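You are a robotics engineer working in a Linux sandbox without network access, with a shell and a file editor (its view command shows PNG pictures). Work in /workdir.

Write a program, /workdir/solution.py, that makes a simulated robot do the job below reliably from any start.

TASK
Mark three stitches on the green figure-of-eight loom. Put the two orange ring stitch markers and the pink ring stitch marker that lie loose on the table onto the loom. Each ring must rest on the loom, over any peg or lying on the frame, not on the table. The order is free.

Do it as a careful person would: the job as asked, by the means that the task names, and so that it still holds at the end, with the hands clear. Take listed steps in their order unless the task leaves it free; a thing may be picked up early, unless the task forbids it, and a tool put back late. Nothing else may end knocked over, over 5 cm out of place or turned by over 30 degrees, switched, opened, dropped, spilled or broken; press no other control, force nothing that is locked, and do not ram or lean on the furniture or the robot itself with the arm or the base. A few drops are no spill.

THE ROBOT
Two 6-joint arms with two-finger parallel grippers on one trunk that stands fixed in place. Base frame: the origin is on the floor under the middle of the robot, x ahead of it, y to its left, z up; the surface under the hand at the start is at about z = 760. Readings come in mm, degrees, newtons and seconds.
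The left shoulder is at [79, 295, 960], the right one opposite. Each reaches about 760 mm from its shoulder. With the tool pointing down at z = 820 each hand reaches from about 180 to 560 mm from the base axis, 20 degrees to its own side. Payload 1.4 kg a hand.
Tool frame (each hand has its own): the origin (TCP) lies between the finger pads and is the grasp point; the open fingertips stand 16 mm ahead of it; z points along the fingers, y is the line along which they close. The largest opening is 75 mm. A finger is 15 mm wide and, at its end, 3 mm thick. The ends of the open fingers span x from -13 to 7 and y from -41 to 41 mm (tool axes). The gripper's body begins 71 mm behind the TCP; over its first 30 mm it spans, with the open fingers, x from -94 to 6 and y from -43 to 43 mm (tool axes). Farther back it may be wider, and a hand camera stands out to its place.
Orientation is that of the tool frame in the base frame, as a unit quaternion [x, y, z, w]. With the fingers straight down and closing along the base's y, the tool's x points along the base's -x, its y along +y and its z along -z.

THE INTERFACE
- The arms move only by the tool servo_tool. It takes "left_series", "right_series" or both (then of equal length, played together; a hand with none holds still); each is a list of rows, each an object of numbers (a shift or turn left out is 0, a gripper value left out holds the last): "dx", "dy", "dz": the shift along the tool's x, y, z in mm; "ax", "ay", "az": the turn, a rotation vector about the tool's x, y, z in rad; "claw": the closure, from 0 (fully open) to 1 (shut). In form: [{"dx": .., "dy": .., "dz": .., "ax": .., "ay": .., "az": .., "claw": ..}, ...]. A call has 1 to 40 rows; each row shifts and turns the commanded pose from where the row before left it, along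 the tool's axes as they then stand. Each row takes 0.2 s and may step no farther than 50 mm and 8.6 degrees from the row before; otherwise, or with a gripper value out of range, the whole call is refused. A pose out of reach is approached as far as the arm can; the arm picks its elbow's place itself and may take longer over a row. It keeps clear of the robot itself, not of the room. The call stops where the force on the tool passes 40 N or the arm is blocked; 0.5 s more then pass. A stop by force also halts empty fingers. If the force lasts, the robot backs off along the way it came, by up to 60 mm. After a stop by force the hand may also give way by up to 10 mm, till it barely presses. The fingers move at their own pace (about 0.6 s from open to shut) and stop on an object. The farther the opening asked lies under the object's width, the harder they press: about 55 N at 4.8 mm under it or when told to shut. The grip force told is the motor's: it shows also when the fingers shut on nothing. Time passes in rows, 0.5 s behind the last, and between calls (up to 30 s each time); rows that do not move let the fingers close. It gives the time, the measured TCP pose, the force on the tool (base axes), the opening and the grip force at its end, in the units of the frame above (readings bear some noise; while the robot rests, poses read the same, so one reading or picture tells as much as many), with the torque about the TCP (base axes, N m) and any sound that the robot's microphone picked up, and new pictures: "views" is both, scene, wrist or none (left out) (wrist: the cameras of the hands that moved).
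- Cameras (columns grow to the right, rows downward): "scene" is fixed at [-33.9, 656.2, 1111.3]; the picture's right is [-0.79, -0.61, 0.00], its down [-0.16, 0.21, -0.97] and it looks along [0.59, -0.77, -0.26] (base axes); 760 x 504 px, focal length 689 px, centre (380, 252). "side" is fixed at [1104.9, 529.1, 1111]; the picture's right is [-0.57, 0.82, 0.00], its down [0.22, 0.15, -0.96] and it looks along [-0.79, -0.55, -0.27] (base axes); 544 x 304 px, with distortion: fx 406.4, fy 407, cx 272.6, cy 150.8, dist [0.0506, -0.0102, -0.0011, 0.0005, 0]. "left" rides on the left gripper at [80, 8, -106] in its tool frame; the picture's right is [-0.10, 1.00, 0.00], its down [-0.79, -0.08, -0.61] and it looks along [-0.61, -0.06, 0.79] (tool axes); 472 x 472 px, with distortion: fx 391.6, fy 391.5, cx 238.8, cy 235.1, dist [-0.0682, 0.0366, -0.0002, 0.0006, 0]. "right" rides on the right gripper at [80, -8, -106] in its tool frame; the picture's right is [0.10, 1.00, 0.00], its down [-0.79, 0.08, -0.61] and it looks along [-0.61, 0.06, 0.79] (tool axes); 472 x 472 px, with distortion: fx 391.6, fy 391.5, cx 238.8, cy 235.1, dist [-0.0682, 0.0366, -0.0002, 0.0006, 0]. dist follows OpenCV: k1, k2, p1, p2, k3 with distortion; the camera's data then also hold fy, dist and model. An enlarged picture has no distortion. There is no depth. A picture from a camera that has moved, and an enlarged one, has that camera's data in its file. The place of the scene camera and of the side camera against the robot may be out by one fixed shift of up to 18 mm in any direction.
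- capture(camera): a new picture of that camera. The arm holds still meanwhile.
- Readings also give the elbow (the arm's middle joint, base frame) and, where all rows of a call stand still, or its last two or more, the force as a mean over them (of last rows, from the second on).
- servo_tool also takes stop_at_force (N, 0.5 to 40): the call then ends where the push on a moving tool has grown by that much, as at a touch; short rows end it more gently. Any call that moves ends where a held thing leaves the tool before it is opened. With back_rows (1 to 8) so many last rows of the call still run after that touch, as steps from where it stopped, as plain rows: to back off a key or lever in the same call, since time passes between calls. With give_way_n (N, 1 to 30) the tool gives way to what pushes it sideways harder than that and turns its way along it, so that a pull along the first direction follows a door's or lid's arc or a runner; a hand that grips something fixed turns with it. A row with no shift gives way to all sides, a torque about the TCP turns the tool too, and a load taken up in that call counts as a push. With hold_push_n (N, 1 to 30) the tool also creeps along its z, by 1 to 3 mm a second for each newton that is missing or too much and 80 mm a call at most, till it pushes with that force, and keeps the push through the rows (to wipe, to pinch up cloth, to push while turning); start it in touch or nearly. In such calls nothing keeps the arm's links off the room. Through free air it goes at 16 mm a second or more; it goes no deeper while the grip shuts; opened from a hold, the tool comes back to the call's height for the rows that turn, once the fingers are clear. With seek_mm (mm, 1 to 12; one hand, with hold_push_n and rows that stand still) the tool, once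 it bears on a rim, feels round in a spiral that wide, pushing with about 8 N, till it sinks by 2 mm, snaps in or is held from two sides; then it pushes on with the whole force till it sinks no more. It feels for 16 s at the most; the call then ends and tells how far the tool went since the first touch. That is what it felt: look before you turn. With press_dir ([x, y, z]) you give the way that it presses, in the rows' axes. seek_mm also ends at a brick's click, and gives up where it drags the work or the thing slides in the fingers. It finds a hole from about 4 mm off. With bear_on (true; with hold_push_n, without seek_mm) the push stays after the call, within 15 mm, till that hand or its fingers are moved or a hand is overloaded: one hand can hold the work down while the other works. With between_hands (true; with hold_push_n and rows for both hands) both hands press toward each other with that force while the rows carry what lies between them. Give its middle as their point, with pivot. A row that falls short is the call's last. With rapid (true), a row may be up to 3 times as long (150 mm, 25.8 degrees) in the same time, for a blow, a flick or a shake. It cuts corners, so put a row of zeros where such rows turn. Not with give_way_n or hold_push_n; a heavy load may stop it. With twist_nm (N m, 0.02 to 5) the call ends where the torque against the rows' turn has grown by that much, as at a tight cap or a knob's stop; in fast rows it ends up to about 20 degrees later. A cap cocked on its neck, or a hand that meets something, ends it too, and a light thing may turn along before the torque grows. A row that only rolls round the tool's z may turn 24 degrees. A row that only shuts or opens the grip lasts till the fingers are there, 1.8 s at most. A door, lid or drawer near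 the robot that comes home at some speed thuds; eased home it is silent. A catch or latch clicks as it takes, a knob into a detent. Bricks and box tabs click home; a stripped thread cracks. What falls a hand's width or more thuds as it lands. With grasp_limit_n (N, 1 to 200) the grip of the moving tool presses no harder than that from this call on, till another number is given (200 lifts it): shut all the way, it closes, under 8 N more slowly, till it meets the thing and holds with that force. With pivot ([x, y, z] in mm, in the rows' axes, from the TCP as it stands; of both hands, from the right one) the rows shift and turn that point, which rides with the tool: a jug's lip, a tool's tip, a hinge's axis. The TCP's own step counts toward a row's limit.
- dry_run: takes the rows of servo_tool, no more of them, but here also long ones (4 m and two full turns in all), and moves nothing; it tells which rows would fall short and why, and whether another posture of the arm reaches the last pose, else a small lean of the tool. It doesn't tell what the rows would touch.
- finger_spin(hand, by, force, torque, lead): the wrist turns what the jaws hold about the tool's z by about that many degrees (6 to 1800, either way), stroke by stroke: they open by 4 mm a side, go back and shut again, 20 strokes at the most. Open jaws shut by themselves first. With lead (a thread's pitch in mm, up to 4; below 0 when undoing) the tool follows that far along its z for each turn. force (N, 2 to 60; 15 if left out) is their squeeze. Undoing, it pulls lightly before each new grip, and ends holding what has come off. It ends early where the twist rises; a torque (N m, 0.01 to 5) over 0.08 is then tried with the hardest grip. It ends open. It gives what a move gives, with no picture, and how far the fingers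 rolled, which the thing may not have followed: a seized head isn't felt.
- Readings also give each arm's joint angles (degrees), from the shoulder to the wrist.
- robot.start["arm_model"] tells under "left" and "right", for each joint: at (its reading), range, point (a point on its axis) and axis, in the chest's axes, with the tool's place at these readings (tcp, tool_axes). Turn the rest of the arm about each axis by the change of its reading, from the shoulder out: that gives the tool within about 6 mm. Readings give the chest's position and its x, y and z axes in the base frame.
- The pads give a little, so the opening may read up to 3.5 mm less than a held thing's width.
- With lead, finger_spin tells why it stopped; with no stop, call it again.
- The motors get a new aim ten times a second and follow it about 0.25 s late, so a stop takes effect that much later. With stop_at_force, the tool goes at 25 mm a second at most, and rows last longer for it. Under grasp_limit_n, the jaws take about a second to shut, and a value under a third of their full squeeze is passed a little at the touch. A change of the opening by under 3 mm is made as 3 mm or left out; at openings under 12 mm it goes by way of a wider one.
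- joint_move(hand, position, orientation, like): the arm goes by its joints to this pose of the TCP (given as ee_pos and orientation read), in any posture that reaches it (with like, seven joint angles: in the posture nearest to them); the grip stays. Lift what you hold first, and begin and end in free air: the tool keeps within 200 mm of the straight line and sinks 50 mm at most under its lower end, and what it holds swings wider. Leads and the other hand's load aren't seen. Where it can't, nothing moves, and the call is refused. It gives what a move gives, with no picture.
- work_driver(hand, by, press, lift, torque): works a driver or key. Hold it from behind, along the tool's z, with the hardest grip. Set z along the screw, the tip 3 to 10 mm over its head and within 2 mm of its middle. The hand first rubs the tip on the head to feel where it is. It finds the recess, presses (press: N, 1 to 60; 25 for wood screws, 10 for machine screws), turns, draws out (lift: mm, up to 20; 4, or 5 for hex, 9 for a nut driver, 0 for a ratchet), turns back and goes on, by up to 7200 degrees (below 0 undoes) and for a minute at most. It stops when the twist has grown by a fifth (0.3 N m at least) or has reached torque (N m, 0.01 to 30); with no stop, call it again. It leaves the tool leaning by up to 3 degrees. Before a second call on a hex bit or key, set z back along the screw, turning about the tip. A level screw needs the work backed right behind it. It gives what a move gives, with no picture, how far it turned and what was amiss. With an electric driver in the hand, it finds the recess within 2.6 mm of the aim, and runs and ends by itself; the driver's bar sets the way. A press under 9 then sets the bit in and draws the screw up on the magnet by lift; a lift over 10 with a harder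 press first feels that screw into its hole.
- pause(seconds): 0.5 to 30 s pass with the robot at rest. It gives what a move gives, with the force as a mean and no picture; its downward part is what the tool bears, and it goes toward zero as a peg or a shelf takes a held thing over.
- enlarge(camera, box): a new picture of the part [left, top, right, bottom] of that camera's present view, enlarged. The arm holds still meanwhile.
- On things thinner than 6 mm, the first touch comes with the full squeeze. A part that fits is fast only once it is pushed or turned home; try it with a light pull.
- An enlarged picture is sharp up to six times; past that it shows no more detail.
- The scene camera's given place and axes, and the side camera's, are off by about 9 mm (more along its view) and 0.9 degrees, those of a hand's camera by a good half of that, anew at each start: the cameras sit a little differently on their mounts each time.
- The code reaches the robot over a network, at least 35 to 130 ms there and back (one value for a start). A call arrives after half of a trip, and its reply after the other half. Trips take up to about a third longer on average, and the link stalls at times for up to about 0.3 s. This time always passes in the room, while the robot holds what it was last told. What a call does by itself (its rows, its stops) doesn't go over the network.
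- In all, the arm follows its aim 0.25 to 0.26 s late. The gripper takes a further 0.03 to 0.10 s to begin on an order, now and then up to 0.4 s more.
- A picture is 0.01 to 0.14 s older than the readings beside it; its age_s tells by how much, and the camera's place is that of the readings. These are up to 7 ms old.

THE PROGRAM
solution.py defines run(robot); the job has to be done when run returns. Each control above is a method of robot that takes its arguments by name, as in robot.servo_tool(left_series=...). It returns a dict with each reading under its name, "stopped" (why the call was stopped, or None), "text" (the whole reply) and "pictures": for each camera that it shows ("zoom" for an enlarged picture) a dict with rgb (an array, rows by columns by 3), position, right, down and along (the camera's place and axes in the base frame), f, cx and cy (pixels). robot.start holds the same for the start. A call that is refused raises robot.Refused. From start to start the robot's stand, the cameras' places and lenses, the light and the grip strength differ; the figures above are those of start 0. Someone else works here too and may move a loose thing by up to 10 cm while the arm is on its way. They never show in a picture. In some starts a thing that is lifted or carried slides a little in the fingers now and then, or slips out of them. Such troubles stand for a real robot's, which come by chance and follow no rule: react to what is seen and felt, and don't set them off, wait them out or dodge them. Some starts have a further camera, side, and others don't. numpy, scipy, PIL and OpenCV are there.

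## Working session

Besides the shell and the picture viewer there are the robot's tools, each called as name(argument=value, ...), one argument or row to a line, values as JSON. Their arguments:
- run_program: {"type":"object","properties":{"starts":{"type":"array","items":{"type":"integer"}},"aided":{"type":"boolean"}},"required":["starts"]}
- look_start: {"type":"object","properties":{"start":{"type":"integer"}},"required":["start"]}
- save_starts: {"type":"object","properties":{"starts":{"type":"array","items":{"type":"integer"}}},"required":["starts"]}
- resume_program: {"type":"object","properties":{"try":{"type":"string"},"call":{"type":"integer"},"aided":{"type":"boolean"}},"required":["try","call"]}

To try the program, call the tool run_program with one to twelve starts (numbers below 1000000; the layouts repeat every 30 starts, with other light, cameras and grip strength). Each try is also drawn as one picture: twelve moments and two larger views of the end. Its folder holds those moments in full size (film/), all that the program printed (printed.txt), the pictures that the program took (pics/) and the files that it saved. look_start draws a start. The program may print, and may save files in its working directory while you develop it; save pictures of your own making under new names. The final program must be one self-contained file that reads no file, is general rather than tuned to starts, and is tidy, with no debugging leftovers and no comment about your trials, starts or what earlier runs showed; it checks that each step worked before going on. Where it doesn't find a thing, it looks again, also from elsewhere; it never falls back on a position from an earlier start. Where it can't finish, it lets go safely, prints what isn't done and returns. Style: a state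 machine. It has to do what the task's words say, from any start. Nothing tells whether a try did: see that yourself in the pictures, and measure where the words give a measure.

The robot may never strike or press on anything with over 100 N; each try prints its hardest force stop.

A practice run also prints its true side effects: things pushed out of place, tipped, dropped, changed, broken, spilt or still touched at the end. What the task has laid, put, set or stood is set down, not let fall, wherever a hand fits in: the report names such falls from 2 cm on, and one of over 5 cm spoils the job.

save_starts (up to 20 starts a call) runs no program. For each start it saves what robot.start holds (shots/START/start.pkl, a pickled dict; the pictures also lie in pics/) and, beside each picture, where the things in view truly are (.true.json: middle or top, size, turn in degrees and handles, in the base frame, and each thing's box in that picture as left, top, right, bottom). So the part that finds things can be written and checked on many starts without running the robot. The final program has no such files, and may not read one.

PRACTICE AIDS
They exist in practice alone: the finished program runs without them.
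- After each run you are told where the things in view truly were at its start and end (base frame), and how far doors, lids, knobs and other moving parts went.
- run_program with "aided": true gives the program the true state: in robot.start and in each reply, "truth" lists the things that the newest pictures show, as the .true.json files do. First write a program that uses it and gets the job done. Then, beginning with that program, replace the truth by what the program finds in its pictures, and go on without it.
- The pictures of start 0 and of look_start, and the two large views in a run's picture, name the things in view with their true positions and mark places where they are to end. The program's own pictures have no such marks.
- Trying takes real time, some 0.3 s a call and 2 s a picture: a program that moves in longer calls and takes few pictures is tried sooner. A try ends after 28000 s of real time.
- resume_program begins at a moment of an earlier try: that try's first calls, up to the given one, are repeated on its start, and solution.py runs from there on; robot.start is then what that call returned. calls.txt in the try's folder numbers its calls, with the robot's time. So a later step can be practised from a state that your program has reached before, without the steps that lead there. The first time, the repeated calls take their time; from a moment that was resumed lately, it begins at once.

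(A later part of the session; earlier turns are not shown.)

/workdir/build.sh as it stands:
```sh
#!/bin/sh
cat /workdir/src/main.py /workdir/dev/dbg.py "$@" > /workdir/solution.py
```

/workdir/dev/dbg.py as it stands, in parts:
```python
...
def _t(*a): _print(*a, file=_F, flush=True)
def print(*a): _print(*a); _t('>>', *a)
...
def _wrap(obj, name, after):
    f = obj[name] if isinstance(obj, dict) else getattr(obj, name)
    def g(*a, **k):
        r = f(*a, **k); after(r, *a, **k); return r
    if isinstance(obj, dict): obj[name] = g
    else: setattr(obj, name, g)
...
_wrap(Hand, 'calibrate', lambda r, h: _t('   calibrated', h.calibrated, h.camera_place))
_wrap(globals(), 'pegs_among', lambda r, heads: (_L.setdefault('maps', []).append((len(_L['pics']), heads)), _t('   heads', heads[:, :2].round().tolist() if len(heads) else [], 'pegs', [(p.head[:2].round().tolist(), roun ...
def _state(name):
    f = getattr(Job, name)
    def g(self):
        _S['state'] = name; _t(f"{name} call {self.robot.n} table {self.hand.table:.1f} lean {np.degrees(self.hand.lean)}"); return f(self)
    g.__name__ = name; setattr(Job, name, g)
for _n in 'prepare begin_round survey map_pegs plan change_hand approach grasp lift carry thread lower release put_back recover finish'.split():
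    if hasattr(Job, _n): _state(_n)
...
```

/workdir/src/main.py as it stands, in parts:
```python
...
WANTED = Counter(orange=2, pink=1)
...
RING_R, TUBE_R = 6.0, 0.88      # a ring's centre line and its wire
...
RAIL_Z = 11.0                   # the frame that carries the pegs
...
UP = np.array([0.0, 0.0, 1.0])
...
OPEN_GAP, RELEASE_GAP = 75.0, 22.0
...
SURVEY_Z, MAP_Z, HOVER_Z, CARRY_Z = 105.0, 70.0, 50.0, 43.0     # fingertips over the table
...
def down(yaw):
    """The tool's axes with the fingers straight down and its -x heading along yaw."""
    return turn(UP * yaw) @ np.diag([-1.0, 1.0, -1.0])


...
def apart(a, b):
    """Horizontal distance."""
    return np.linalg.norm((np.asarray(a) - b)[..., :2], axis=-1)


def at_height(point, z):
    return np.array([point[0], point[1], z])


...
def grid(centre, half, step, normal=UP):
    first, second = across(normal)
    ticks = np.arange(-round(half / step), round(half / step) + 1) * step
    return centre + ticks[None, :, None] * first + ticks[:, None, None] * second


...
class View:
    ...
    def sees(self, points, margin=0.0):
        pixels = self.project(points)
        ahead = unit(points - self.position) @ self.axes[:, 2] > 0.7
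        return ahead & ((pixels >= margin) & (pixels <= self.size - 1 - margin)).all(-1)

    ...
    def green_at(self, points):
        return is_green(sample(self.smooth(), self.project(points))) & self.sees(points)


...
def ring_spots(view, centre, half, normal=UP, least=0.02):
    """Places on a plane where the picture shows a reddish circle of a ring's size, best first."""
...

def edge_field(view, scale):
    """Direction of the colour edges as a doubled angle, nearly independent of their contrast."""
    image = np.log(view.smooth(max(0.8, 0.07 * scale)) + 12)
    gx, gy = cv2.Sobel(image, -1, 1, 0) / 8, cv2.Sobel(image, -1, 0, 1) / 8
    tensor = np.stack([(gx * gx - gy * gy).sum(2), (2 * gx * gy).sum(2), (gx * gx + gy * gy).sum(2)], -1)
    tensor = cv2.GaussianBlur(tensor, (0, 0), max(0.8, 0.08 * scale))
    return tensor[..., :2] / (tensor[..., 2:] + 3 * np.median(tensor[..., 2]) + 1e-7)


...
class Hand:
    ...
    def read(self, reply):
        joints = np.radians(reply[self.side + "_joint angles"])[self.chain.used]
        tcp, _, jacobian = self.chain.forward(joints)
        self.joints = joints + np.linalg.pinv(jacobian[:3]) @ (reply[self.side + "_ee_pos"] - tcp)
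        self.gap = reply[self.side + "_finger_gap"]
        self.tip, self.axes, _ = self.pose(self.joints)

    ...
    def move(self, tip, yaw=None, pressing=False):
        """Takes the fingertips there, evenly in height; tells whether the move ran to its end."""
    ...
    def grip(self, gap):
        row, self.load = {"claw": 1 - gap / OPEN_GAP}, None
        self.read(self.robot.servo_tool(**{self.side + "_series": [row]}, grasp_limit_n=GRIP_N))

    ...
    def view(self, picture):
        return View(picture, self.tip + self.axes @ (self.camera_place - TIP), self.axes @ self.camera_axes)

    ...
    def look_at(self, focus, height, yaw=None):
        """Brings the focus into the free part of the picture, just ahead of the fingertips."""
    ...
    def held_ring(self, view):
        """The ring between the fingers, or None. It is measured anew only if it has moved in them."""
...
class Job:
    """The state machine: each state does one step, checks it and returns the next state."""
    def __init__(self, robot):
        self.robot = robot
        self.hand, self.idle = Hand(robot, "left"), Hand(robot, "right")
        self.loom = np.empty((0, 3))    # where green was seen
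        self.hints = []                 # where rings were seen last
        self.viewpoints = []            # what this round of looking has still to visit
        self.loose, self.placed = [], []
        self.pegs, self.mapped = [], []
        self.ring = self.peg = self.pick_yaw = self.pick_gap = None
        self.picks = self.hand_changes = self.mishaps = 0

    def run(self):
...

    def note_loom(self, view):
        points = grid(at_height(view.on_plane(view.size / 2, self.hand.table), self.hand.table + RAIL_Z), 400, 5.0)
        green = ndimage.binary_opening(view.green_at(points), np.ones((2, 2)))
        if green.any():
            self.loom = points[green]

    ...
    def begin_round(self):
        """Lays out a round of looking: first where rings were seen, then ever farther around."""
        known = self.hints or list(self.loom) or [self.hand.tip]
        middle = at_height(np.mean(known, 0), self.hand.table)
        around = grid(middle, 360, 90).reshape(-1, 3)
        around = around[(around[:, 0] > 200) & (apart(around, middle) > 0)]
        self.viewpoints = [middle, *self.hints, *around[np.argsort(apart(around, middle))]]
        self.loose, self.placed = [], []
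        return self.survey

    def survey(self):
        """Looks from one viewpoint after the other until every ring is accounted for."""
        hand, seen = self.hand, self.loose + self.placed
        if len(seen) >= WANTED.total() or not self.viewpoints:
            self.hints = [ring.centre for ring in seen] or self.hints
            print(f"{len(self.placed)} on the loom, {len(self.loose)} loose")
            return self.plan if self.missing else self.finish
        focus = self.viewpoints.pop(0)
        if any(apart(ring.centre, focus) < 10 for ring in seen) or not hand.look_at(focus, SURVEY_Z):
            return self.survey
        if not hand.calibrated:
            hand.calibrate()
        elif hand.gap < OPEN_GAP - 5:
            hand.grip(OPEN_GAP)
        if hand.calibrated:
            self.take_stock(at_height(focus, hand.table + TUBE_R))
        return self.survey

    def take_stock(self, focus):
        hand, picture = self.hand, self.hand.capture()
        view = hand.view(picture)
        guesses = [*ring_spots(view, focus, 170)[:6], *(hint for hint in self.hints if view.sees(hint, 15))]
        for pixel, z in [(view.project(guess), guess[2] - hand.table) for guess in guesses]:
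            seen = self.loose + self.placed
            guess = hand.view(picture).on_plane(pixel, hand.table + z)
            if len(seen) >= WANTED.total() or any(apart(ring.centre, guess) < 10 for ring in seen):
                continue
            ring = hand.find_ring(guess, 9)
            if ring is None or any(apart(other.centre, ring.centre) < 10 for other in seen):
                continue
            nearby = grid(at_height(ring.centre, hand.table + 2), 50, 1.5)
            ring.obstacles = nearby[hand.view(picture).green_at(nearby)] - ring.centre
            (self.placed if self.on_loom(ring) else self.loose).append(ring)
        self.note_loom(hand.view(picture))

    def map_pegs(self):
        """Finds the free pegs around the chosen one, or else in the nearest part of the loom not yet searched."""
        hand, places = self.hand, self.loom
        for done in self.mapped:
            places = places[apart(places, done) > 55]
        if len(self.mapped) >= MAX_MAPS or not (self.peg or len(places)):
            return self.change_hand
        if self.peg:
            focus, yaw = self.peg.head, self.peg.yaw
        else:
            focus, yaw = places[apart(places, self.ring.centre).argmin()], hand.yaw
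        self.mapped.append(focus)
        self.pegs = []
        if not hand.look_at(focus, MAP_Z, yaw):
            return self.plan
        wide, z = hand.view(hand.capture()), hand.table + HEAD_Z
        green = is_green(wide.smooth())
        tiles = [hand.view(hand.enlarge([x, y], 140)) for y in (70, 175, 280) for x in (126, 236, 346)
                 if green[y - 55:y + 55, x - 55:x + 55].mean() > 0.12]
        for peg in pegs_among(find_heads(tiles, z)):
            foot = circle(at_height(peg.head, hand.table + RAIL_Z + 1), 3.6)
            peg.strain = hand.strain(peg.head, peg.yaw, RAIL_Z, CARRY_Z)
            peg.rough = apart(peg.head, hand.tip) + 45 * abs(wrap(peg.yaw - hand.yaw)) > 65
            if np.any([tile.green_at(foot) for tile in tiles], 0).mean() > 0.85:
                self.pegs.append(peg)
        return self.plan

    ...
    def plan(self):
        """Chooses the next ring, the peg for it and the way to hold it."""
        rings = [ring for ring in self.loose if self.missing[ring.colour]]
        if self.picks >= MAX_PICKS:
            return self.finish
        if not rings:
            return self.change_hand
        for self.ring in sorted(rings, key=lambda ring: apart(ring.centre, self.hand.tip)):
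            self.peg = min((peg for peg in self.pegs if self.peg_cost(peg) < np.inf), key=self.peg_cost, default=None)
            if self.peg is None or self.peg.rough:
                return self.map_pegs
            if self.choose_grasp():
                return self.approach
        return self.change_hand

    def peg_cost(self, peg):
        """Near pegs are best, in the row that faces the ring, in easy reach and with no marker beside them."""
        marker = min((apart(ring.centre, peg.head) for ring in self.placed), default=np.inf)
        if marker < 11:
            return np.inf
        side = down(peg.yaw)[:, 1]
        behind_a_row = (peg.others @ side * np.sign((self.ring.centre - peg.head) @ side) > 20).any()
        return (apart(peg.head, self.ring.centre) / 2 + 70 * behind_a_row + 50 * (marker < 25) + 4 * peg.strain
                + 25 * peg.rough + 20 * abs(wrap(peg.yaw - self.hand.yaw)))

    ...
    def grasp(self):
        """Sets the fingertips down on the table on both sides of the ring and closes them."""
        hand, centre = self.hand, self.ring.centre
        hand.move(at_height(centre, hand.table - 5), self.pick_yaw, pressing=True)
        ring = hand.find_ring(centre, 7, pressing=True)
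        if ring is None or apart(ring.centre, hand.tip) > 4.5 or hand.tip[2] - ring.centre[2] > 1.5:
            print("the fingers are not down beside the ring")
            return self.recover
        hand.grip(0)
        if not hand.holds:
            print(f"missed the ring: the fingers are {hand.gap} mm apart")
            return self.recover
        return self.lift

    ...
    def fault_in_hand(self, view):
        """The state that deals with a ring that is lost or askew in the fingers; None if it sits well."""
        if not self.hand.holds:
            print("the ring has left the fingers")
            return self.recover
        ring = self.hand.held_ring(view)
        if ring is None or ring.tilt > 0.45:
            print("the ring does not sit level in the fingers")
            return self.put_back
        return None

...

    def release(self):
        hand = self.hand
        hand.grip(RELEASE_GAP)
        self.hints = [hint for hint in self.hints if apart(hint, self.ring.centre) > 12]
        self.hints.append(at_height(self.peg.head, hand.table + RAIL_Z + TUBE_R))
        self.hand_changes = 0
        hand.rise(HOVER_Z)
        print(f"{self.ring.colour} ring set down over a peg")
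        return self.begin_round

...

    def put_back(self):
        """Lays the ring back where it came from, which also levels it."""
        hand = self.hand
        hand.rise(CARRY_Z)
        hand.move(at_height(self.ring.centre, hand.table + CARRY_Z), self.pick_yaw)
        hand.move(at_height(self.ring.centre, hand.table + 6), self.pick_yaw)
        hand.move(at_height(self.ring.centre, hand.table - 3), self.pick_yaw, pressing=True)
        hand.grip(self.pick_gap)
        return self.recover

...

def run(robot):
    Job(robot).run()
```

View /workdir/view/a.png

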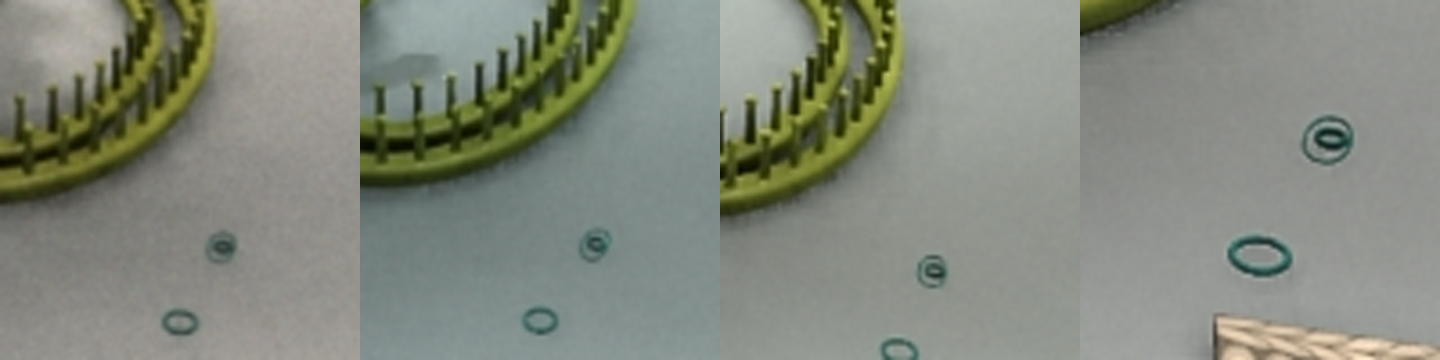

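```bash
cd /workdir && cp src/main.py dev/main_v1.py && python - <<'E'
import re
s=open('src/main.py').read()
def rep(a,b):
    global s
    assert s.count(a)==1,(s.count(a),a)
    s=s.replace(a,b)
rep('''        self.viewpoints = []            # what this round of looking has still to visit
''','''        self.likely, self.around = [], []   # what this round of looking has still to visit
''')
rep('''        around = around[(around[:, 0] > 200) & (apart(around, middle) > 0)]
        self.viewpoints = [middle, *self.hints, *around[np.argsort(apart(around, middle))]]
''','''        around = around[(around[:, 0] > 200) & (apart(around, middle) > 0)]
        self.likely, self.around = [middle, *self.hints], list(around[np.argsort(apart(around, middle))])
''')
rep('''        """Looks from one viewpoint after the other until every ring is accounted for."""
        hand, seen = self.hand, self.loose + self.placed
        if len(seen) >= WANTED.total() or not self.viewpoints:
            self.hints = [ring.centre for ring in seen] or self.hints
            print(f"{len(self.placed)} on the loom, {len(self.loose)} loose")
            return self.plan if self.missing else self.finish
        focus = self.viewpoints.pop(0)
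''','''        """Looks from one viewpoint after the other until every ring is accounted for or there is one to fetch."""
        hand, seen = self.hand, self.loose + self.placed
        complete = len(seen) >= WANTED.total()
        if complete or not self.likely and (self.loose or not self.around):
            unseen = [hint for hint in self.hints if all(apart(hint, ring.centre) > 12 for ring in seen)]
            self.hints = [ring.centre for ring in seen] + ([] if complete else unseen[-3:])
            print(f"{len(self.placed)} on the loom, {len(self.loose)} loose")
            return self.plan if self.missing else self.finish
        focus = (self.likely or self.around).pop(0)
''')
rep('''        guesses = [*ring_spots(view, focus, 170)[:6], *(hint for hint in self.hints if view.sees(hint, 15))]
''','''        hints = [hint for hint in self.hints if view.sees(hint, 15) and apart(hint, focus) < 100]
        guesses = [*ring_spots(view, focus, 170)[:6], *hints]
''')
rep('''            focus, yaw = places[apart(places, self.ring.centre).argmin()], hand.yaw
        self.mapped.append(focus)
        self.pegs = []
        if not hand.look_at(focus, MAP_Z, yaw):
            return self.plan
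''','''            way = apart(places, self.ring.centre) + 0.7 * apart(places, hand.chain.base).clip(400)
            focus, yaw = places[way.argmin()], hand.yaw
        self.mapped.append(focus)
        self.pegs = [peg for peg in self.pegs if not peg.rough]
        if not hand.look_at(focus, MAP_Z, yaw):
            return self.plan
''')
rep('''            if np.any([tile.green_at(foot) for tile in tiles], 0).mean() > 0.85:
                self.pegs.append(peg)
''','''            free = np.any([tile.green_at(foot) for tile in tiles], 0).mean() > 0.85
            if free and not (peg.rough and apart(self.mapped, peg.head).min() < 45):
                self.pegs.append(peg)
''')
rep('''        for self.ring in sorted(rings, key=lambda ring: apart(ring.centre, self.hand.tip)):
            self.peg = min((peg for peg in self.pegs if self.peg_cost(peg) < np.inf), key=self.peg_cost, default=None)
            if self.peg is None or self.peg.rough:
''','''        for self.ring in sorted(rings, key=self.way_to_loom):
            self.peg = min((peg for peg in self.pegs if self.peg_cost(peg) < np.inf), key=self.peg_cost, default=None)
            if self.peg is None or self.peg.rough:
''')
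rep('''    def peg_cost(self, peg):
''','''    def way_to_loom(self, ring):
        """The ring with the shortest way goes first, so that none is carried over another."""
        pegs = [peg.head for peg in self.pegs if peg.strain < 10]
        return apart(pegs or self.loom, ring.centre).min(initial=np.inf)

    def peg_cost(self, peg):
''')
rep('''        marker = min((apart(ring.centre, peg.head) for ring in self.placed), default=np.inf)
''','''        marker = apart(self.hints, peg.head).min()
''')
rep('''            if not hand.holds:
                print("the ring has left the fingers")
                return self.recover
''','''            if not hand.holds:
                return self.note_slip
''')
rep('''            print("the ring has left the fingers")
            return self.recover
        ring = self.hand.held_ring(view)
''','''            return self.note_slip
        ring = self.hand.held_ring(view)
''')
rep('''    def release(self):
        hand = self.hand
        hand.grip(RELEASE_GAP)
        self.hints = [hint for hint in self.hints if apart(hint, self.ring.centre) > 12]
        self.hints.append(at_height(self.peg.head, hand.table + RAIL_Z + TUBE_R))
''','''    def release(self):
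        hand = self.hand
        hand.grip(RELEASE_GAP)
        self.expect_ring_at(at_height(self.peg.head, hand.table + RAIL_Z + TUBE_R))
''')
rep('''    def put_back(self):
''','''    def note_slip(self):
        print("the ring has left the fingers")
        self.expect_ring_at(at_height(self.hand.tip, self.hand.table + RAIL_Z / 2))
        return self.recover

    def put_back(self):
''')
rep('''    def note_loom(self, view):
''','''    def expect_ring_at(self, place):
        self.hints = [hint for hint in self.hints if apart(hint, self.ring.centre) > 12] + [place]

    def note_loom(self, view):
''')
open('src/main.py','w').write(s)
d=open('dev/dbg.py').read()
d=d.replace("release put_back","release note_slip put_back")
d=d.replace("'pegs', [(p.head[:2].round().tolist(), round(np.degrees(p.yaw))) for p in r]","len(r)")
d=d.replace("_state('x')","")
d=d.replace("def run(robot):","_wrap(Job, 'plan', lambda r, j: _t('   plan:', j.ring and j.ring.centre, j.peg and (j.peg.head, round(np.degrees(j.peg.yaw)), round(j.peg.strain), j.peg.rough), j.pick_yaw and round(np.degrees(j.pick_yaw)), j.pick_gap, [(p.head[:2].round().tolist(), round(j.peg_cost(p)), p.rough) for p in j.pegs if j.peg_cost(p) < 200]))\ndef run(robot):")
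open('dev/dbg.py','w').write(d)
E
./build.sh; python -c "import solution"
```

```text
(no output)
```

run_program(
  starts=[9,10,11,12,13,14],
)

```text
start 9: the program ran to its end; ended at 194 s after 180 calls; force stops 0; side effects: none; picture: runs/014_start9/film.png
truly, at the start (base frame, mm): ring stitch marker middle [421.0, 117.0, 761.0], turned -135.0 degrees; serpentine knitting loom middle [491.0, 7.0, 777.0], turned -155.0 degrees; ring stitch marker middle [357.0, 53.0, 761.0], turned -135.0 degrees; ring stitch marker middle [389.0, 85.0, 761.0], turned -135.0 degrees; coil stitch marker middle [392.0, 20.0, 772.0], turned -155.0 degrees; oval stitch marker middle [369.0, -274.0, 761.0], turned -138.0 degrees; coil stitch marker middle [369.0, -275.0, 761.0], turned -135.0 degrees; ring stitch marker middle [325.0, -304.0, 761.0], turned -135.0 degrees; knitted swatch middle [305.0, -464.0, 765.0], its own corners [[298.0, -324.0, 765.0], [168.0, -457.0, 765.0], [309.0, -596.0, 765.0], [439.0, -462.0, 765.0]], 100% lying open
truly, at the end (base frame, mm): ring stitch marker middle [347.0, -7.0, 772.0], turned -135.0 degrees; serpentine knitting loom middle [491.0, 7.0, 777.0], turned -155.0 degrees; ring stitch marker middle [376.0, 11.0, 772.0], turned -131.0 degrees; ring stitch marker middle [360.0, 2.0, 772.0], turned 59.0 degrees; knitted swatch middle [305.0, -464.0, 765.0], its own corners [[298.0, -324.0, 765.0], [168.0, -457.0, 765.0], [309.0, -596.0, 765.0], [439.0, -462.0, 765.0]], 100% lying open; ring stitch marker middle [325.0, -304.0, 761.0], turned -135.0 degrees; coil stitch marker middle [369.0, -275.0, 761.0], turned -135.0 degrees; oval stitch marker middle [369.0, -274.0, 761.0], turned -138.0 degrees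; yarn scale middle [152.0, -626.0, 769.0], turned -135.0 degrees; spot key middle [521.0, -490.0, 773.0], slid to -0.0 (shut 0.0, open 1.0); lamp key middle [541.0, -481.0, 773.0], slid to -0.0 (shut 0.0, open 1.0); lamp remote middle [545.0, -478.0, 766.0], turned -154.0 degrees; yarn cake middle [315.0, -753.0, 788.0], turned 100.0 degrees; coil stitch marker middle [392.0, 20.0, 772.0], turned -155.0 degrees
truly, parts that move: spot key slides from 0 (shut) to 1 (open) mm: -0 at the start, -0 to -0 on the way, -0 at the end; lamp key slides from 0 (shut) to 1 (open) mm: -0 at the start, -0 to -0 on the way, -0 at the end
0 on the loom, 3 loose
pink ring set down over a peg
1 on the loom, 2 loose
the ring has left the fingers
1 on the loom, 2 loose
orange ring set down over a peg
2 on the loom, 1 loose
changing to the right hand
2 on the loom, 1 loose
orange ring set down over a peg
3 on the loom, 0 loose
done: all three ring markers rest on the loom
calls 180 pics 95 t 193.7

start 10: the program ran to its end; ended at 140 s after 135 calls; force stops 0; side effects: none; picture: runs/014_start10/film.png
truly, at the start (base frame, mm): ring stitch marker middle [421.0, 46.0, 761.0], turned -135.0 degrees; serpentine knitting loom middle [491.0, -64.0, 777.0], turned -155.0 degrees; ring stitch marker middle [357.0, -18.0, 761.0], turned -135.0 degrees; ring stitch marker middle [389.0, 14.0, 761.0], turned -135.0 degrees; coil stitch marker middle [392.0, -51.0, 772.0], turned -155.0 degrees; oval stitch marker middle [369.0, -345.0, 761.0], turned -138.0 degrees; coil stitch marker middle [369.0, -345.0, 761.0], turned -135.0 degrees; ring stitch marker middle [325.0, -375.0, 761.0], turned -135.0 degrees; knitted swatch middle [305.0, -535.0, 765.0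], its own corners [[298.0, -394.0, 765.0], [168.0, -528.0, 765.0], [309.0, -666.0, 765.0], [439.0, -533.0, 765.0]], 100% lying open
truly, at the end (base frame, mm): ring stitch marker middle [361.0, -68.0, 772.0], turned -124.0 degrees; serpentine knitting loom middle [491.0, -64.0, 777.0], turned -155.0 degrees; ring stitch marker middle [376.0, -60.0, 772.0], turned -128.0 degrees; ring stitch marker middle [346.0, -79.0, 772.0], turned -124.0 degrees; ring stitch marker middle [325.0, -375.0, 761.0], turned -135.0 degrees; coil stitch marker middle [369.0, -345.0, 761.0], turned -135.0 degrees; oval stitch marker middle [369.0, -345.0, 761.0], turned -138.0 degrees; knitted swatch middle [305.0, -535.0, 765.0], its own corners [[298.0, -394.0, 765.0], [168.0, -528.0, 765.0], [309.0, -666.0, 765.0], [439.0, -533.0, 765.0]], 100% lying open; lamp key middle [541.0, -552.0, 773.0], slid to -0.0 (shut 0.0, open 1.0); lamp remote middle [545.0, -549.0, 766.0], turned -154.0 degrees; yarn scale middle [152.0, -696.0, 769.0], turned -135.0 degrees; coil stitch marker middle [392.0, -51.0, 772.0], turned -155.0 degrees
truly, parts that move: lamp key slides from 0 (shut) to 1 (open) mm: -0 at the start, -0 to -0 on the way, -0 at the end
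0 on the loom, 3 loose
pink ring set down over a peg
1 on the loom, 2 loose
orange ring set down over a peg
2 on the loom, 1 loose
orange ring set down over a peg
3 on the loom, 0 loose
done: all three ring markers rest on the loom
calls 135 pics 68 t 140.2

start 11: the program ran to its end; ended at 141 s after 139 calls; force stops 0; side effects: none; picture: runs/014_start11/film.png
truly, at the start (base frame, mm): ring stitch marker middle [456.0, 81.0, 761.0], turned -135.0 degrees; serpentine knitting loom middle [527.0, -28.0, 777.0], turned -155.0 degrees; ring stitch marker middle [392.0, 18.0, 761.0], turned -135.0 degrees; ring stitch marker middle [424.0, 50.0, 761.0], turned -135.0 degrees; coil stitch marker middle [427.0, -15.0, 772.0], turned -155.0 degrees; oval stitch marker middle [404.0, -309.0, 761.0], turned -138.0 degrees; coil stitch marker middle [404.0, -310.0, 761.0], turned -135.0 degrees
truly, at the end (base frame, mm): ring stitch marker middle [396.0, -33.0, 772.0], turned -128.0 degrees; serpentine knitting loom middle [527.0, -28.0, 777.0], turned -155.0 degrees; ring stitch marker middle [411.0, -23.0, 772.0], turned -130.0 degrees; ring stitch marker middle [381.0, -43.0, 772.0], turned -133.0 degrees; ring stitch marker middle [361.0, -339.0, 761.0], turned -135.0 degrees; knitted swatch middle [340.0, -499.0, 765.0], its own corners [[334.0, -359.0, 765.0], [204.0, -493.0, 765.0], [344.0, -631.0, 765.0], [475.0, -497.0, 765.0]], 100% lying open; coil stitch marker middle [404.0, -310.0, 761.0], turned -135.0 degrees; oval stitch marker middle [404.0, -309.0, 761.0], turned -138.0 degrees; yarn scale middle [188.0, -661.0, 769.0], turned -135.0 degrees; spot key middle [556.0, -526.0, 773.0], slid to -0.0 (shut 0.0, open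 1.0); lamp key middle [576.0, -516.0, 773.0], slid to -0.0 (shut 0.0, open 1.0); lamp remote middle [580.0, -513.0, 766.0], turned -154.0 degrees
truly, parts that move: spot key slides from 0 (shut) to 1 (open) mm: -0 at the start, -0 to -0 on the way, -0 at the end; lamp key slides from 0 (shut) to 1 (open) mm: -0 at the start, -0 to -0 on the way, -0 at the end
0 on the loom, 3 loose
pink ring set down over a peg
1 on the loom, 2 loose
orange ring set down over a peg
2 on the loom, 1 loose
orange ring set down over a peg
3 on the loom, 0 loose
done: all three ring markers rest on the loom
calls 139 pics 71 t 140.6

start 12: the program ran to its end; ended at 150 s after 146 calls; force stops 0; side effects: none; picture: runs/014_start12/film.png
truly, at the start (base frame, mm): ring stitch marker middle [421.0, 117.0, 761.0], turned -135.0 degrees; serpentine knitting loom middle [491.0, 7.0, 777.0], turned -155.0 degrees; ring stitch marker middle [357.0, 53.0, 761.0], turned -135.0 degrees; ring stitch marker middle [389.0, 85.0, 761.0], turned -135.0 degrees; coil stitch marker middle [392.0, 20.0, 772.0], turned -155.0 degrees; oval stitch marker middle [369.0, -274.0, 761.0], turned -138.0 degrees; coil stitch marker middle [369.0, -275.0, 761.0], turned -135.0 degrees; ring stitch marker middle [325.0, -304.0, 761.0], turned -135.0 degrees; knitted swatch middle [305.0, -464.0, 765.0], its own corners [[298.0, -324.0, 765.0], [168.0, -457.0, 765.0], [309.0, -596.0, 765.0], [439.0, -462.0, 765.0]], 100% lying open
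truly, at the end (base frame, mm): ring stitch marker middle [362.0, 2.0, 772.0], turned 124.0 degrees; serpentine knitting loom middle [491.0, 7.0, 777.0], turned -155.0 degrees; ring stitch marker middle [376.0, 11.0, 772.0], turned -130.0 degrees; ring stitch marker middle [348.0, -8.0, 772.0], turned -132.0 degrees; knitted swatch middle [305.0, -464.0, 765.0], its own corners [[298.0, -324.0, 765.0], [168.0, -457.0, 765.0], [309.0, -596.0, 765.0], [439.0, -462.0, 765.0]], 100% lying open; ring stitch marker middle [325.0, -304.0, 761.0], turned -135.0 degrees; coil stitch marker middle [369.0, -275.0, 761.0], turned -135.0 degrees; oval stitch marker middle [369.0, -274.0, 761.0], turned -138.0 degrees; yarn scale middle [152.0, -626.0, 769.0], turned -135.0 degrees; spot key middle [521.0, -490.0, 773.0], slid to -0.0 (shut 0.0, open 1.0); lamp key middle [541.0, -481.0, 773.0], slid to -0.0 (shut 0.0, open 1.0); lamp remote middle [545.0, -478.0, 766.0], turned -154.0 degrees; yarn cake middle [315.0, -753.0, 788.0], turned 100.0 degrees; coil stitch marker middle [392.0, 20.0, 772.0], turned -155.0 degrees
truly, parts that move: spot key slides from 0 (shut) to 1 (open) mm: -0 at the start, -0 to -0 on the way, -0 at the end; lamp key slides from 0 (shut) to 1 (open) mm: -0 at the start, -0 to -0 on the way, -0 at the end
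0 on the loom, 3 loose
pink ring set down over a peg
1 on the loom, 2 loose
orange ring set down over a peg
2 on the loom, 1 loose
the ring has left the fingers
2 on the loom, 1 loose
orange ring set down over a peg
3 on the loom, 0 loose
done: all three ring markers rest on the loom
calls 146 pics 72 t 150.2

start 13: the program ran to its end; ended at 129 s after 126 calls; force stops 0; side effects: none; picture: runs/014_start13/film.png
truly, at the start (base frame, mm): ring stitch marker middle [421.0, 46.0, 761.0], turned -135.0 degrees; serpentine knitting loom middle [491.0, -64.0, 777.0], turned -155.0 degrees; ring stitch marker middle [357.0, -18.0, 761.0], turned -135.0 degrees; ring stitch marker middle [389.0, 14.0, 761.0], turned -135.0 degrees; coil stitch marker middle [392.0, -51.0, 772.0], turned -155.0 degrees; ring stitch marker middle [325.0, -375.0, 761.0], turned -135.0 degrees; knitted swatch middle [305.0, -535.0, 765.0], its own corners [[298.0, -395.0, 765.0], [168.0, -528.0, 765.0], [309.0, -666.0, 765.0], [439.0, -533.0, 765.0]], 100% lying open
truly, at the end (base frame, mm): ring stitch marker middle [362.0, -68.0, 772.0], turned -124.0 degrees; serpentine knitting loom middle [491.0, -64.0, 777.0], turned -155.0 degrees; ring stitch marker middle [375.0, -59.0, 772.0], turned -131.0 degrees; ring stitch marker middle [347.0, -79.0, 772.0], turned -135.0 degrees; ring stitch marker middle [325.0, -375.0, 761.0], turned -135.0 degrees; coil stitch marker middle [369.0, -345.0, 761.0], turned -135.0 degrees; oval stitch marker middle [368.0, -345.0, 761.0], turned -138.0 degrees; knitted swatch middle [305.0, -535.0, 765.0], its own corners [[298.0, -395.0, 765.0], [168.0, -528.0, 765.0], [309.0, -666.0, 765.0], [439.0, -533.0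, 765.0]], 100% lying open; spot key middle [521.0, -561.0, 773.0], slid to -0.0 (shut 0.0, open 1.0); lamp key middle [541.0, -552.0, 773.0], slid to -0.0 (shut 0.0, open 1.0); lamp remote middle [545.0, -549.0, 766.0], turned -155.0 degrees; yarn scale middle [152.0, -697.0, 769.0], turned -135.0 degrees; coil stitch marker middle [392.0, -51.0, 772.0], turned -155.0 degrees
truly, parts that move: spot key slides from 0 (shut) to 1 (open) mm: -0 at the start, -0 to -0 on the way, -0 at the end; lamp key slides from 0 (shut) to 1 (open) mm: -0 at the start, -0 to -0 on the way, -0 at the end
0 on the loom, 3 loose
pink ring set down over a peg
1 on the loom, 2 loose
orange ring set down over a peg
2 on the loom, 1 loose
orange ring set down over a peg
3 on the loom, 0 loose
done: all three ring markers rest on the loom
calls 126 pics 63 t 129.2

start 14: the program ran to its end; ended at 145 s after 148 calls; force stops 0; side effects: none; picture: runs/014_start14/film.png
truly, at the start (base frame, mm): ring stitch marker middle [456.0, 81.0, 761.0], turned -135.0 degrees; serpentine knitting loom middle [527.0, -29.0, 777.0], turned -155.0 degrees; ring stitch marker middle [392.0, 18.0, 761.0], turned -135.0 degrees; ring stitch marker middle [424.0, 49.0, 761.0], turned -135.0 degrees; coil stitch marker middle [427.0, -16.0, 772.0], turned -155.0 degrees; oval stitch marker middle [404.0, -309.0, 761.0], turned -138.0 degrees; coil stitch marker middle [404.0, -310.0, 761.0], turned -135.0 degrees; knitted swatch middle [340.0, -499.0, 765.0], its own corners [[334.0, -359.0, 765.0], [203.0, -493.0, 765.0], [344.0, -631.0, 765.0], [475.0, -497.0, 765.0]], 100% lying open
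truly, at the end (base frame, mm): ring stitch marker middle [369.0, -54.0, 772.0], turned -134.0 degrees; serpentine knitting loom middle [527.0, -29.0, 777.0], turned -155.0 degrees; ring stitch marker middle [410.0, -25.0, 772.0], turned -129.0 degrees; ring stitch marker middle [396.0, -33.0, 772.0], turned -126.0 degrees; ring stitch marker middle [361.0, -339.0, 761.0], turned -135.0 degrees; knitted swatch middle [340.0, -499.0, 765.0], its own corners [[334.0, -359.0, 765.0], [203.0, -493.0, 765.0], [344.0, -631.0, 765.0], [475.0, -497.0, 765.0]], 100% lying open; coil stitch marker middle [404.0, -310.0, 761.0], turned -135.0 degrees; oval stitch marker middle [404.0, -309.0, 761.0], turned -138.0 degrees; yarn scale middle [187.0, -661.0, 769.0], turned -135.0 degrees; spot key middle [556.0, -526.0, 773.0], slid to -0.0 (shut 0.0, open 1.0); lamp key middle [576.0, -516.0, 773.0], slid to -0.0 (shut 0.0, open 1.0); lamp remote middle [580.0, -513.0, 766.0], turned -155.0 degrees; coil stitch marker middle [427.0, -16.0, 772.0], turned -155.0 degrees
truly, parts that move: spot key slides from 0 (shut) to 1 (open) mm: -0 at the start, -0 to -0 on the way, -0 at the end; lamp key slides from 0 (shut) to 1 (open) mm: -0 at the start, -0 to -0 on the way, -0 at the end
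0 on the loom, 3 loose
pink ring set down over a peg
1 on the loom, 2 loose
orange ring set down over a peg
2 on the loom, 1 loose
orange ring set down over a peg
3 on the loom, 0 loose
done: all three ring markers rest on the loom
calls 148 pics 77 t 145.1
```

```bash
cd /workdir && grep -nE "plan:|heads|>>|STOPPED|no ring|^map|^change" runs/014_start9/trace.txt | cut -c1-420
```

```text
14:>> 0 on the loom, 3 loose
16:   plan: [356.62  53.81 759.96] None None None []
17:map_pegs call 15 table 759.1 lean [ 1.03 -0.99  0.  ]
19:   heads [[343.0, -49.0], [355.0, -37.0], [369.0, -26.0], [384.0, -16.0], [333.0, -19.0], [320.0, -31.0], [308.0, -44.0], [392.0, 20.0], [361.0, 2.0], [346.0, -8.0], [376.0, 11.0], [400.0, -8.0], [439.0, 22.0], [416.0, -0.0], [408.0, 27.0], [432.0, 7.0], [479.0, 43.0], [479.0, -31.0], [476.0, -48.0], [463.0, 77.0]] 21
21:   plan: [356.62  53.81 759.96] (array([375.9 ,  11.35, 791.08]), 27, 0, np.False_) 27 24 [([355.0, -37.0], 188, np.True_), ([355.0, -37.0], 154, np.True_), ([333.0, -19.0], 111, np.True_), ([333.0, -19.0], 77, np.True_), ([361.0, 2.0], 37, np.False_), ([346.0, -8.0], 43, np.False_), ([376.0, 11.0], 33, np.False_), ([416.0, -0.0], 189, np.True_)]
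58:>> pink ring set down over a peg
67:>> 1 on the loom, 2 loose
69:   plan: [389.41  86.55 760.03] (array([346.01,  -7.89, 791.08]), 35, 0, np.False_) 35 24 [([355.0, -37.0], 163, np.True_), ([333.0, -19.0], 142, np.True_), ([333.0, -19.0], 89, np.True_), ([361.0, 2.0], 96, np.False_), ([346.0, -8.0], 55, np.False_)]
90:   STOPPED stopped in row 7 (left hand): the held thing left the tool; the commanded pose is now the measured one | t: 76.9 ; left_ee_pos: [345.3, -6.9, 818.3] ; left_orientation: [-0.297, 0.955, 0.002, -0.01] ; left_force: [-0.4, 0.5, 0.4] ; left_wrist_torque: [-0.01, 0.0, -0.02] ; left_finger_gap: 0.0 ; left_grasp_force: 22.2 ; left_joint angles: [40.9, 42.3, 0.0, 84.2, 54.3, 89.1, 75.5] ; left_elbow: [208.9, 17
94:>> the ring has left the fingers
106:>> 1 on the loom, 2 loose
108:   plan: [422.13 118.87 760.3 ] (array([346.01,  -7.89, 791.41]), 35, 0, np.False_) 35 24 [([355.0, -37.0], 181, np.True_), ([333.0, -19.0], 167, np.True_), ([333.0, -19.0], 109, np.True_), ([361.0, 2.0], 117, np.False_), ([346.0, -8.0], 74, np.False_)]
149:>> orange ring set down over a peg
158:>> 2 on the loom, 1 loose
160:   plan: [368.59  34.52 761.18] (array([360.51,   2.15, 791.08]), 31, 0, np.False_) -139 19 [([355.0, -37.0], 191, np.True_), ([355.0, -37.0], 133, np.True_), ([333.0, -19.0], 167, np.True_), ([333.0, -19.0], 109, np.True_), ([361.0, 2.0], 68, np.False_), ([416.0, -0.0], 184, np.True_)]
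161:change_hand call 123 table 760.3 lean [ 0.33 -0.51  0.  ]
163:>> changing to the right hand
175:>> 2 on the loom, 1 loose
177:   plan: [368.49  40.8  762.91] None -139 19 []
178:map_pegs call 138 table 762.0 lean [-1.66  3.21  0.  ]
180:   heads [[365.0, -19.0], [338.0, -41.0], [304.0, -34.0], [381.0, -10.0], [316.0, -22.0], [374.0, 17.0], [358.0, 9.0], [391.0, 25.0], [397.0, -3.0], [329.0, -11.0], [343.0, -0.0], [437.0, 25.0], [413.0, 4.0], [464.0, -63.0], [478.0, 44.0], [457.0, -80.0], [407.0, 31.0], [469.0, -47.0], [341.0, -21.0]] 13
182:   plan: [368.49  40.8  762.91] (array([358.26,   9.05, 794.03]), 28, 0, np.False_) 108 24 [([358.0, 9.0], 83, np.False_), ([397.0, -3.0], 135, np.True_), ([464.0, -63.0], 126, np.True_)]
217:>> orange ring set down over a peg
226:>> 3 on the loom, 0 loose
228:>> done: all three ring markers rest on the loom
```

```bash
cd /workdir && python - <<'E'
s=open('src/main.py').read()
def rep(a,b):
    global s
    assert s.count(a)==1,(s.count(a),a)
    s=s.replace(a,b)
rep('''            nearby = grid(at_height(ring.centre, hand.table + 2), 50, 1.5)
            ring.obstacles = nearby[hand.view(picture).green_at(nearby)] - ring.centre
''','''            ring.obstacles = frame_around(hand.view(picture), at_height(ring.centre, hand.table)) - ring.centre
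''')
rep('''def edge_field(view, scale):
''','''def frame_around(view, place):
    """The points of the table around the place that the loom's frame covers; the slim pegs hide no room."""
    points = grid(place, 55, 1.0)
    green = view.green_at(points + UP) & view.green_at(points + 0.65 * RAIL_Z * UP)
    return points[ndimage.binary_opening(green, np.hypot(*np.mgrid[-3:4, -3:4]) < 3.5)]


def edge_field(view, scale):
''')
open('src/main.py','w').write(s)
E
cat > dev/drop.py <<'E'


def _hook(job):
    import zlib
    seed = zlib.crc32(np.array(job.robot.start['left_ee_pos']).tobytes() + job.robot.start['pictures']['left']['rgb'][:4].tobytes()) + _SEED
    rng = np.random.default_rng(seed)
    carry = Job.carry; n = [0]
    def bad(self):
        hand, peg = self.hand, self.peg
        if n[0] >= _N: return carry(self)
        n[0] += 1
        side = down(peg.yaw)[:, 1]; side = side * np.sign((self.ring.centre - peg.head) @ side)
        out, along = rng.uniform(*_OUT), rng.uniform(-9, 9)
        hand.move(at_height(peg.head + out * side + along * down(peg.yaw)[:, 0], hand.table + CARRY_Z), peg.yaw)
        print(f'DROP out {out:.1f} along {along:.1f}')
        hand.grip(17); hand.grip(0)
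        return self.note_slip
    bad.__name__ = 'carry'; Job.carry = bad
E
echo "_SEED=0; _N=3; _OUT=(2,15)" > dev/p.py; ./build.sh dev/drop.py dev/p.py; grep -n -B6 -A14 "left the fingers" runs/014_start12/trace.txt | cut -c1-200
```

```text
126-   #50 ring [420.07 114.02 760.68] rel [ 0.62  0.58 -0.32] n [-0.01 -0.2 ] cover 1.00 orange green 0.00 0.00 
127-   grip 0 -> 12.6 11.9
128-lift call 100 table 760.3 lean [-2.86  0.72  0.  ]
129-   STOPPED stopped in row 5 (left hand): the held thing left the tool; the commanded pose is now the measured one | t: 102.0 ; left_ee_pos: [421.9, 114.4, 818.8] ; left_orientation: [-0.241, 0.97,
130-   move t=102.0 l to [420.07 114.07 803.3 ] yaw 28 elb 84 err [1.9  0.25 1.56] tilt [ 0.38 -0.12] F [0.6, 0.0, -0.4] gap 0.0 STOP
131-note_slip call 102 table 760.3 lean [-2.86  0.72  0.  ]
132:>> the ring has left the fingers
133-recover call 102 table 760.3 lean [-2.86  0.72  0.  ]
134-   grip 22.0 -> 22.1 0.1
135-   move t=104.6 l to [421.97 114.11 810.3 ] yaw 28 elb 84 err [-1.86  0.99 -1.34] tilt [-0.21  0.14] F [-0.3, 0.7, -1.0] gap 22.1 
136-begin_round call 104 table 760.3 lean [-2.86  0.72  0.  ]
137-survey call 104 table 760.3 lean [-2.86  0.72  0.  ]
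138-   move t=107.3 l to [357.47  24.79 865.3 ] yaw 28 elb 80 err [ 1.58 -0.53 -0.27] tilt [-0.45 -0.07] F [0.7, 0.5, -1.8] gap 22.1 
139-   grip 75.0 -> 74.6 0.0
140-   #53 ring [372.89   5.92 774.53] rel [ -3.81 -21.28  93.88] n [ 0.04 -5.48] cover 0.88 pink green 1.00 0.76 
141-   #54 ring [343.57 -11.52 774.41] rel [ 30.27 -22.9   94.1 ] n [-1.09 -5.36] cover 0.82 orange green 0.96 0.74 
142-   #55 ring [439.99  87.3  761.4 ] rel [-101.31   19.18  106.4 ] n [ 0.31 -0.35] cover 0.97 orange green 0.00 0.00 
143-survey call 110 table 760.5 lean [-2.91  0.84  0.  ]
144->> 2 on the loom, 1 loose
145-plan call 110 table 760.5 lean [-2.91  0.84  0.  ]
146-   plan: [439.74  87.36 761.33] (array([360.7 ,  -3.63, 792.06]), 28, 0, np.False_) 48 24 [([353.0, -43.0], 176, np.True_), ([341.0, -53.0], 186, np.True_), ([368.0, -32.0], 166, np.True_), ([332.
```

run_program(
  starts=[10,11,13],
  aided=true,
)

```text
start 10: the program ran to its end; ended at 214 s after 196 calls; force stops 0; side effects: ring stitch marker was let fall 3 cm into its place; picture: runs/015_start10/film.png
truly, at the start (base frame, mm): ring stitch marker middle [421.0, 46.0, 761.0], turned -135.0 degrees; serpentine knitting loom middle [491.0, -64.0, 777.0], turned -155.0 degrees; ring stitch marker middle [357.0, -18.0, 761.0], turned -135.0 degrees; ring stitch marker middle [389.0, 14.0, 761.0], turned -135.0 degrees; coil stitch marker middle [392.0, -51.0, 772.0], turned -155.0 degrees; oval stitch marker middle [369.0, -345.0, 761.0], turned -138.0 degrees; coil stitch marker middle [369.0, -345.0, 761.0], turned -135.0 degrees; ring stitch marker middle [325.0, -375.0, 761.0], turned -135.0 degrees; knitted swatch middle [305.0, -535.0, 765.0], its own corners [[298.0,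 -394.0, 765.0], [168.0, -528.0, 765.0], [309.0, -666.0, 765.0], [439.0, -533.0, 765.0]], 100% lying open
truly, at the end (base frame, mm): ring stitch marker middle [363.0, -69.0, 772.0], turned -128.0 degrees; serpentine knitting loom middle [491.0, -64.0, 777.0], turned -155.0 degrees; ring stitch marker middle [377.0, -61.0, 772.0], turned 48.0 degrees; ring stitch marker middle [346.0, -78.0, 772.0], turned 102.0 degrees; ring stitch marker middle [325.0, -375.0, 761.0], turned -135.0 degrees; coil stitch marker middle [369.0, -345.0, 761.0], turned -135.0 degrees; oval stitch marker middle [369.0, -345.0, 761.0], turned -138.0 degrees; knitted swatch middle [305.0, -535.0, 765.0], its own corners [[298.0, -394.0, 765.0], [168.0, -528.0, 765.0], [309.0, -666.0, 765.0], [439.0, -533.0, 765.0]], 100% lying open; lamp remote middle [545.0, -549.0, 766.0], turned -154.0 degrees; yarn scale middle [152.0, -696.0, 769.0], turned -135.0 degrees; coil stitch marker middle [392.0, -51.0, 772.0], turned -155.0 degrees
0 on the loom, 3 loose
DROP out 2.9 along -8.5
the ring has left the fingers
0 on the loom, 3 loose
DROP out 3.8 along 1.1
the ring has left the fingers
1 on the loom, 2 loose
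DROP out 6.0 along -8.8
the ring has left the fingers
1 on the loom, 2 loose
orange ring set down over a peg
2 on the loom, 1 loose
changing to the right hand
2 on the loom, 1 loose
orange ring set down over a peg
3 on the loom, 0 loose
done: all three ring markers rest on the loom
calls 196 pics 98 t 213.9

start 11: the program ran to its end; ended at 343 s after 326 calls; force stops 0; side effects: none; picture: runs/015_start11/film.png
truly, at the start (base frame, mm): ring stitch marker middle [456.0, 81.0, 761.0], turned -135.0 degrees; serpentine knitting loom middle [527.0, -28.0, 777.0], turned -155.0 degrees; ring stitch marker middle [392.0, 18.0, 761.0], turned -135.0 degrees; ring stitch marker middle [424.0, 50.0, 761.0], turned -135.0 degrees; coil stitch marker middle [427.0, -15.0, 772.0], turned -155.0 degrees; oval stitch marker middle [404.0, -309.0, 761.0], turned -138.0 degrees; coil stitch marker middle [404.0, -310.0, 761.0], turned -135.0 degrees
truly, at the end (base frame, mm): ring stitch marker middle [413.0, -27.0, 772.0], turned -128.0 degrees; serpentine knitting loom middle [527.0, -30.0, 777.0], turned -155.0 degrees; ring stitch marker middle [371.0, -56.0, 772.0], turned -122.0 degrees; ring stitch marker middle [397.0, -35.0, 772.0], turned 55.0 degrees; ring stitch marker middle [361.0, -339.0, 761.0], turned -135.0 degrees; knitted swatch middle [340.0, -499.0, 765.0], its own corners [[334.0, -359.0, 765.0], [204.0, -493.0, 765.0], [344.0, -631.0, 765.0], [475.0, -497.0, 765.0]], 100% lying open; coil stitch marker middle [404.0, -310.0, 761.0], turned -135.0 degrees; oval stitch marker middle [404.0, -309.0, 761.0], turned -138.0 degrees; yarn scale middle [188.0, -661.0, 769.0], turned -135.0 degrees; spot key middle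 [556.0, -526.0, 773.0], slid to -0.0 (shut 0.0, open 1.0); lamp key middle [576.0, -516.0, 773.0], slid to -0.0 (shut 0.0, open 1.0); lamp remote middle [580.0, -513.0, 766.0], turned -154.0 degrees; coil stitch marker middle [428.0, -18.0, 772.0], turned -155.0 degrees
truly, parts that move: spot key slides from 0 (shut) to 1 (open) mm: -0 at the start, -0 to -0 on the way, -0 at the end; lamp key slides from 0 (shut) to 1 (open) mm: -0 at the start, -0 to -0 on the way, -0 at the end
0 on the loom, 3 loose
DROP out 4.0 along -4.9
the ring has left the fingers
0 on the loom, 3 loose
DROP out 4.4 along -0.4
the ring has left the fingers
0 on the loom, 3 loose
DROP out 3.6 along -1.1
the ring has left the fingers
0 on the loom, 3 loose
orange ring set down over a peg
1 on the loom, 2 loose
orange ring set down over a peg
2 on the loom, 1 loose
changing to the right hand
2 on the loom, 1 loose
the ring is no longer where it was
2 on the loom, 1 loose
the ring is no longer where it was
2 on the loom, 1 loose
the fingers are not down beside the ring
2 on the loom, 1 loose
the ring is no longer where it was
2 on the loom, 1 loose
the fingers are not down beside the ring
2 on the loom, 1 loose
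pink ring set down over a peg
3 on the loom, 0 loose
done: all three ring markers rest on the loom
calls 326 pics 164 t 343.3

start 13: the program ran to its end; ended at 175 s after 165 calls; force stops 0; side effects: ring stitch marker was let fall 3 cm into its place; ring stitch marker was let fall 4 cm into its place; picture: runs/015_start13/film.png
truly, at the start (base frame, mm): ring stitch marker middle [421.0, 46.0, 761.0], turned -135.0 degrees; serpentine knitting loom middle [491.0, -64.0, 777.0], turned -155.0 degrees; ring stitch marker middle [357.0, -18.0, 761.0], turned -135.0 degrees; ring stitch marker middle [389.0, 14.0, 761.0], turned -135.0 degrees; coil stitch marker middle [392.0, -51.0, 772.0], turned -155.0 degrees; ring stitch marker middle [325.0, -375.0, 761.0], turned -135.0 degrees; knitted swatch middle [305.0, -535.0, 765.0], its own corners [[298.0, -395.0, 765.0], [168.0, -528.0, 765.0], [309.0, -666.0, 765.0], [439.0, -533.0, 765.0]], 100% lying open
truly, at the end (base frame, mm): ring stitch marker middle [334.0, -92.0, 772.0], turned -141.0 degrees; serpentine knitting loom middle [491.0, -64.0, 777.0], turned -155.0 degrees; ring stitch marker middle [377.0, -62.0, 772.0], turned -128.0 degrees; ring stitch marker middle [345.0, -60.0, 761.0], turned 171.0 degrees; ring stitch marker middle [325.0, -375.0, 761.0], turned -135.0 degrees; coil stitch marker middle [369.0, -345.0, 761.0], turned -135.0 degrees; oval stitch marker middle [368.0, -345.0, 761.0], turned -138.0 degrees; knitted swatch middle [305.0, -535.0, 765.0], its own corners [[298.0, -395.0, 765.0], [168.0, -528.0, 765.0], [309.0, -666.0, 765.0], [439.0, -533.0, 765.0]], 100% lying open; spot key middle [521.0, -561.0, 773.0], slid to -0.0 (shut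 0.0, open 1.0); lamp key middle [541.0, -552.0, 773.0], slid to -0.0 (shut 0.0, open 1.0); lamp remote middle [545.0, -549.0, 766.0], turned -155.0 degrees; yarn scale middle [152.0, -697.0, 769.0], turned -135.0 degrees; coil stitch marker middle [392.0, -51.0, 772.0], turned -155.0 degrees
truly, parts that move: spot key slides from 0 (shut) to 1 (open) mm: -0 at the start, -0 to -0 on the way, -0 at the end; lamp key slides from 0 (shut) to 1 (open) mm: -0 at the start, -0 to -0 on the way, -0 at the end
0 on the loom, 3 loose
DROP out 2.9 along -1.5
the ring has left the fingers
1 on the loom, 2 loose
DROP out 12.5 along -8.5
the ring has left the fingers
1 on the loom, 2 loose
DROP out 2.1 along -4.7
the ring has left the fingers
2 on the loom, 1 loose
changing to the right hand
2 on the loom, 1 loose
the ring is no longer where it was
2 on the loom, 1 loose
changing to the left hand
2 on the loom, 1 loose
not done: 1 orange ring marker(s) not on the loom
calls 165 pics 94 t 174.8
```

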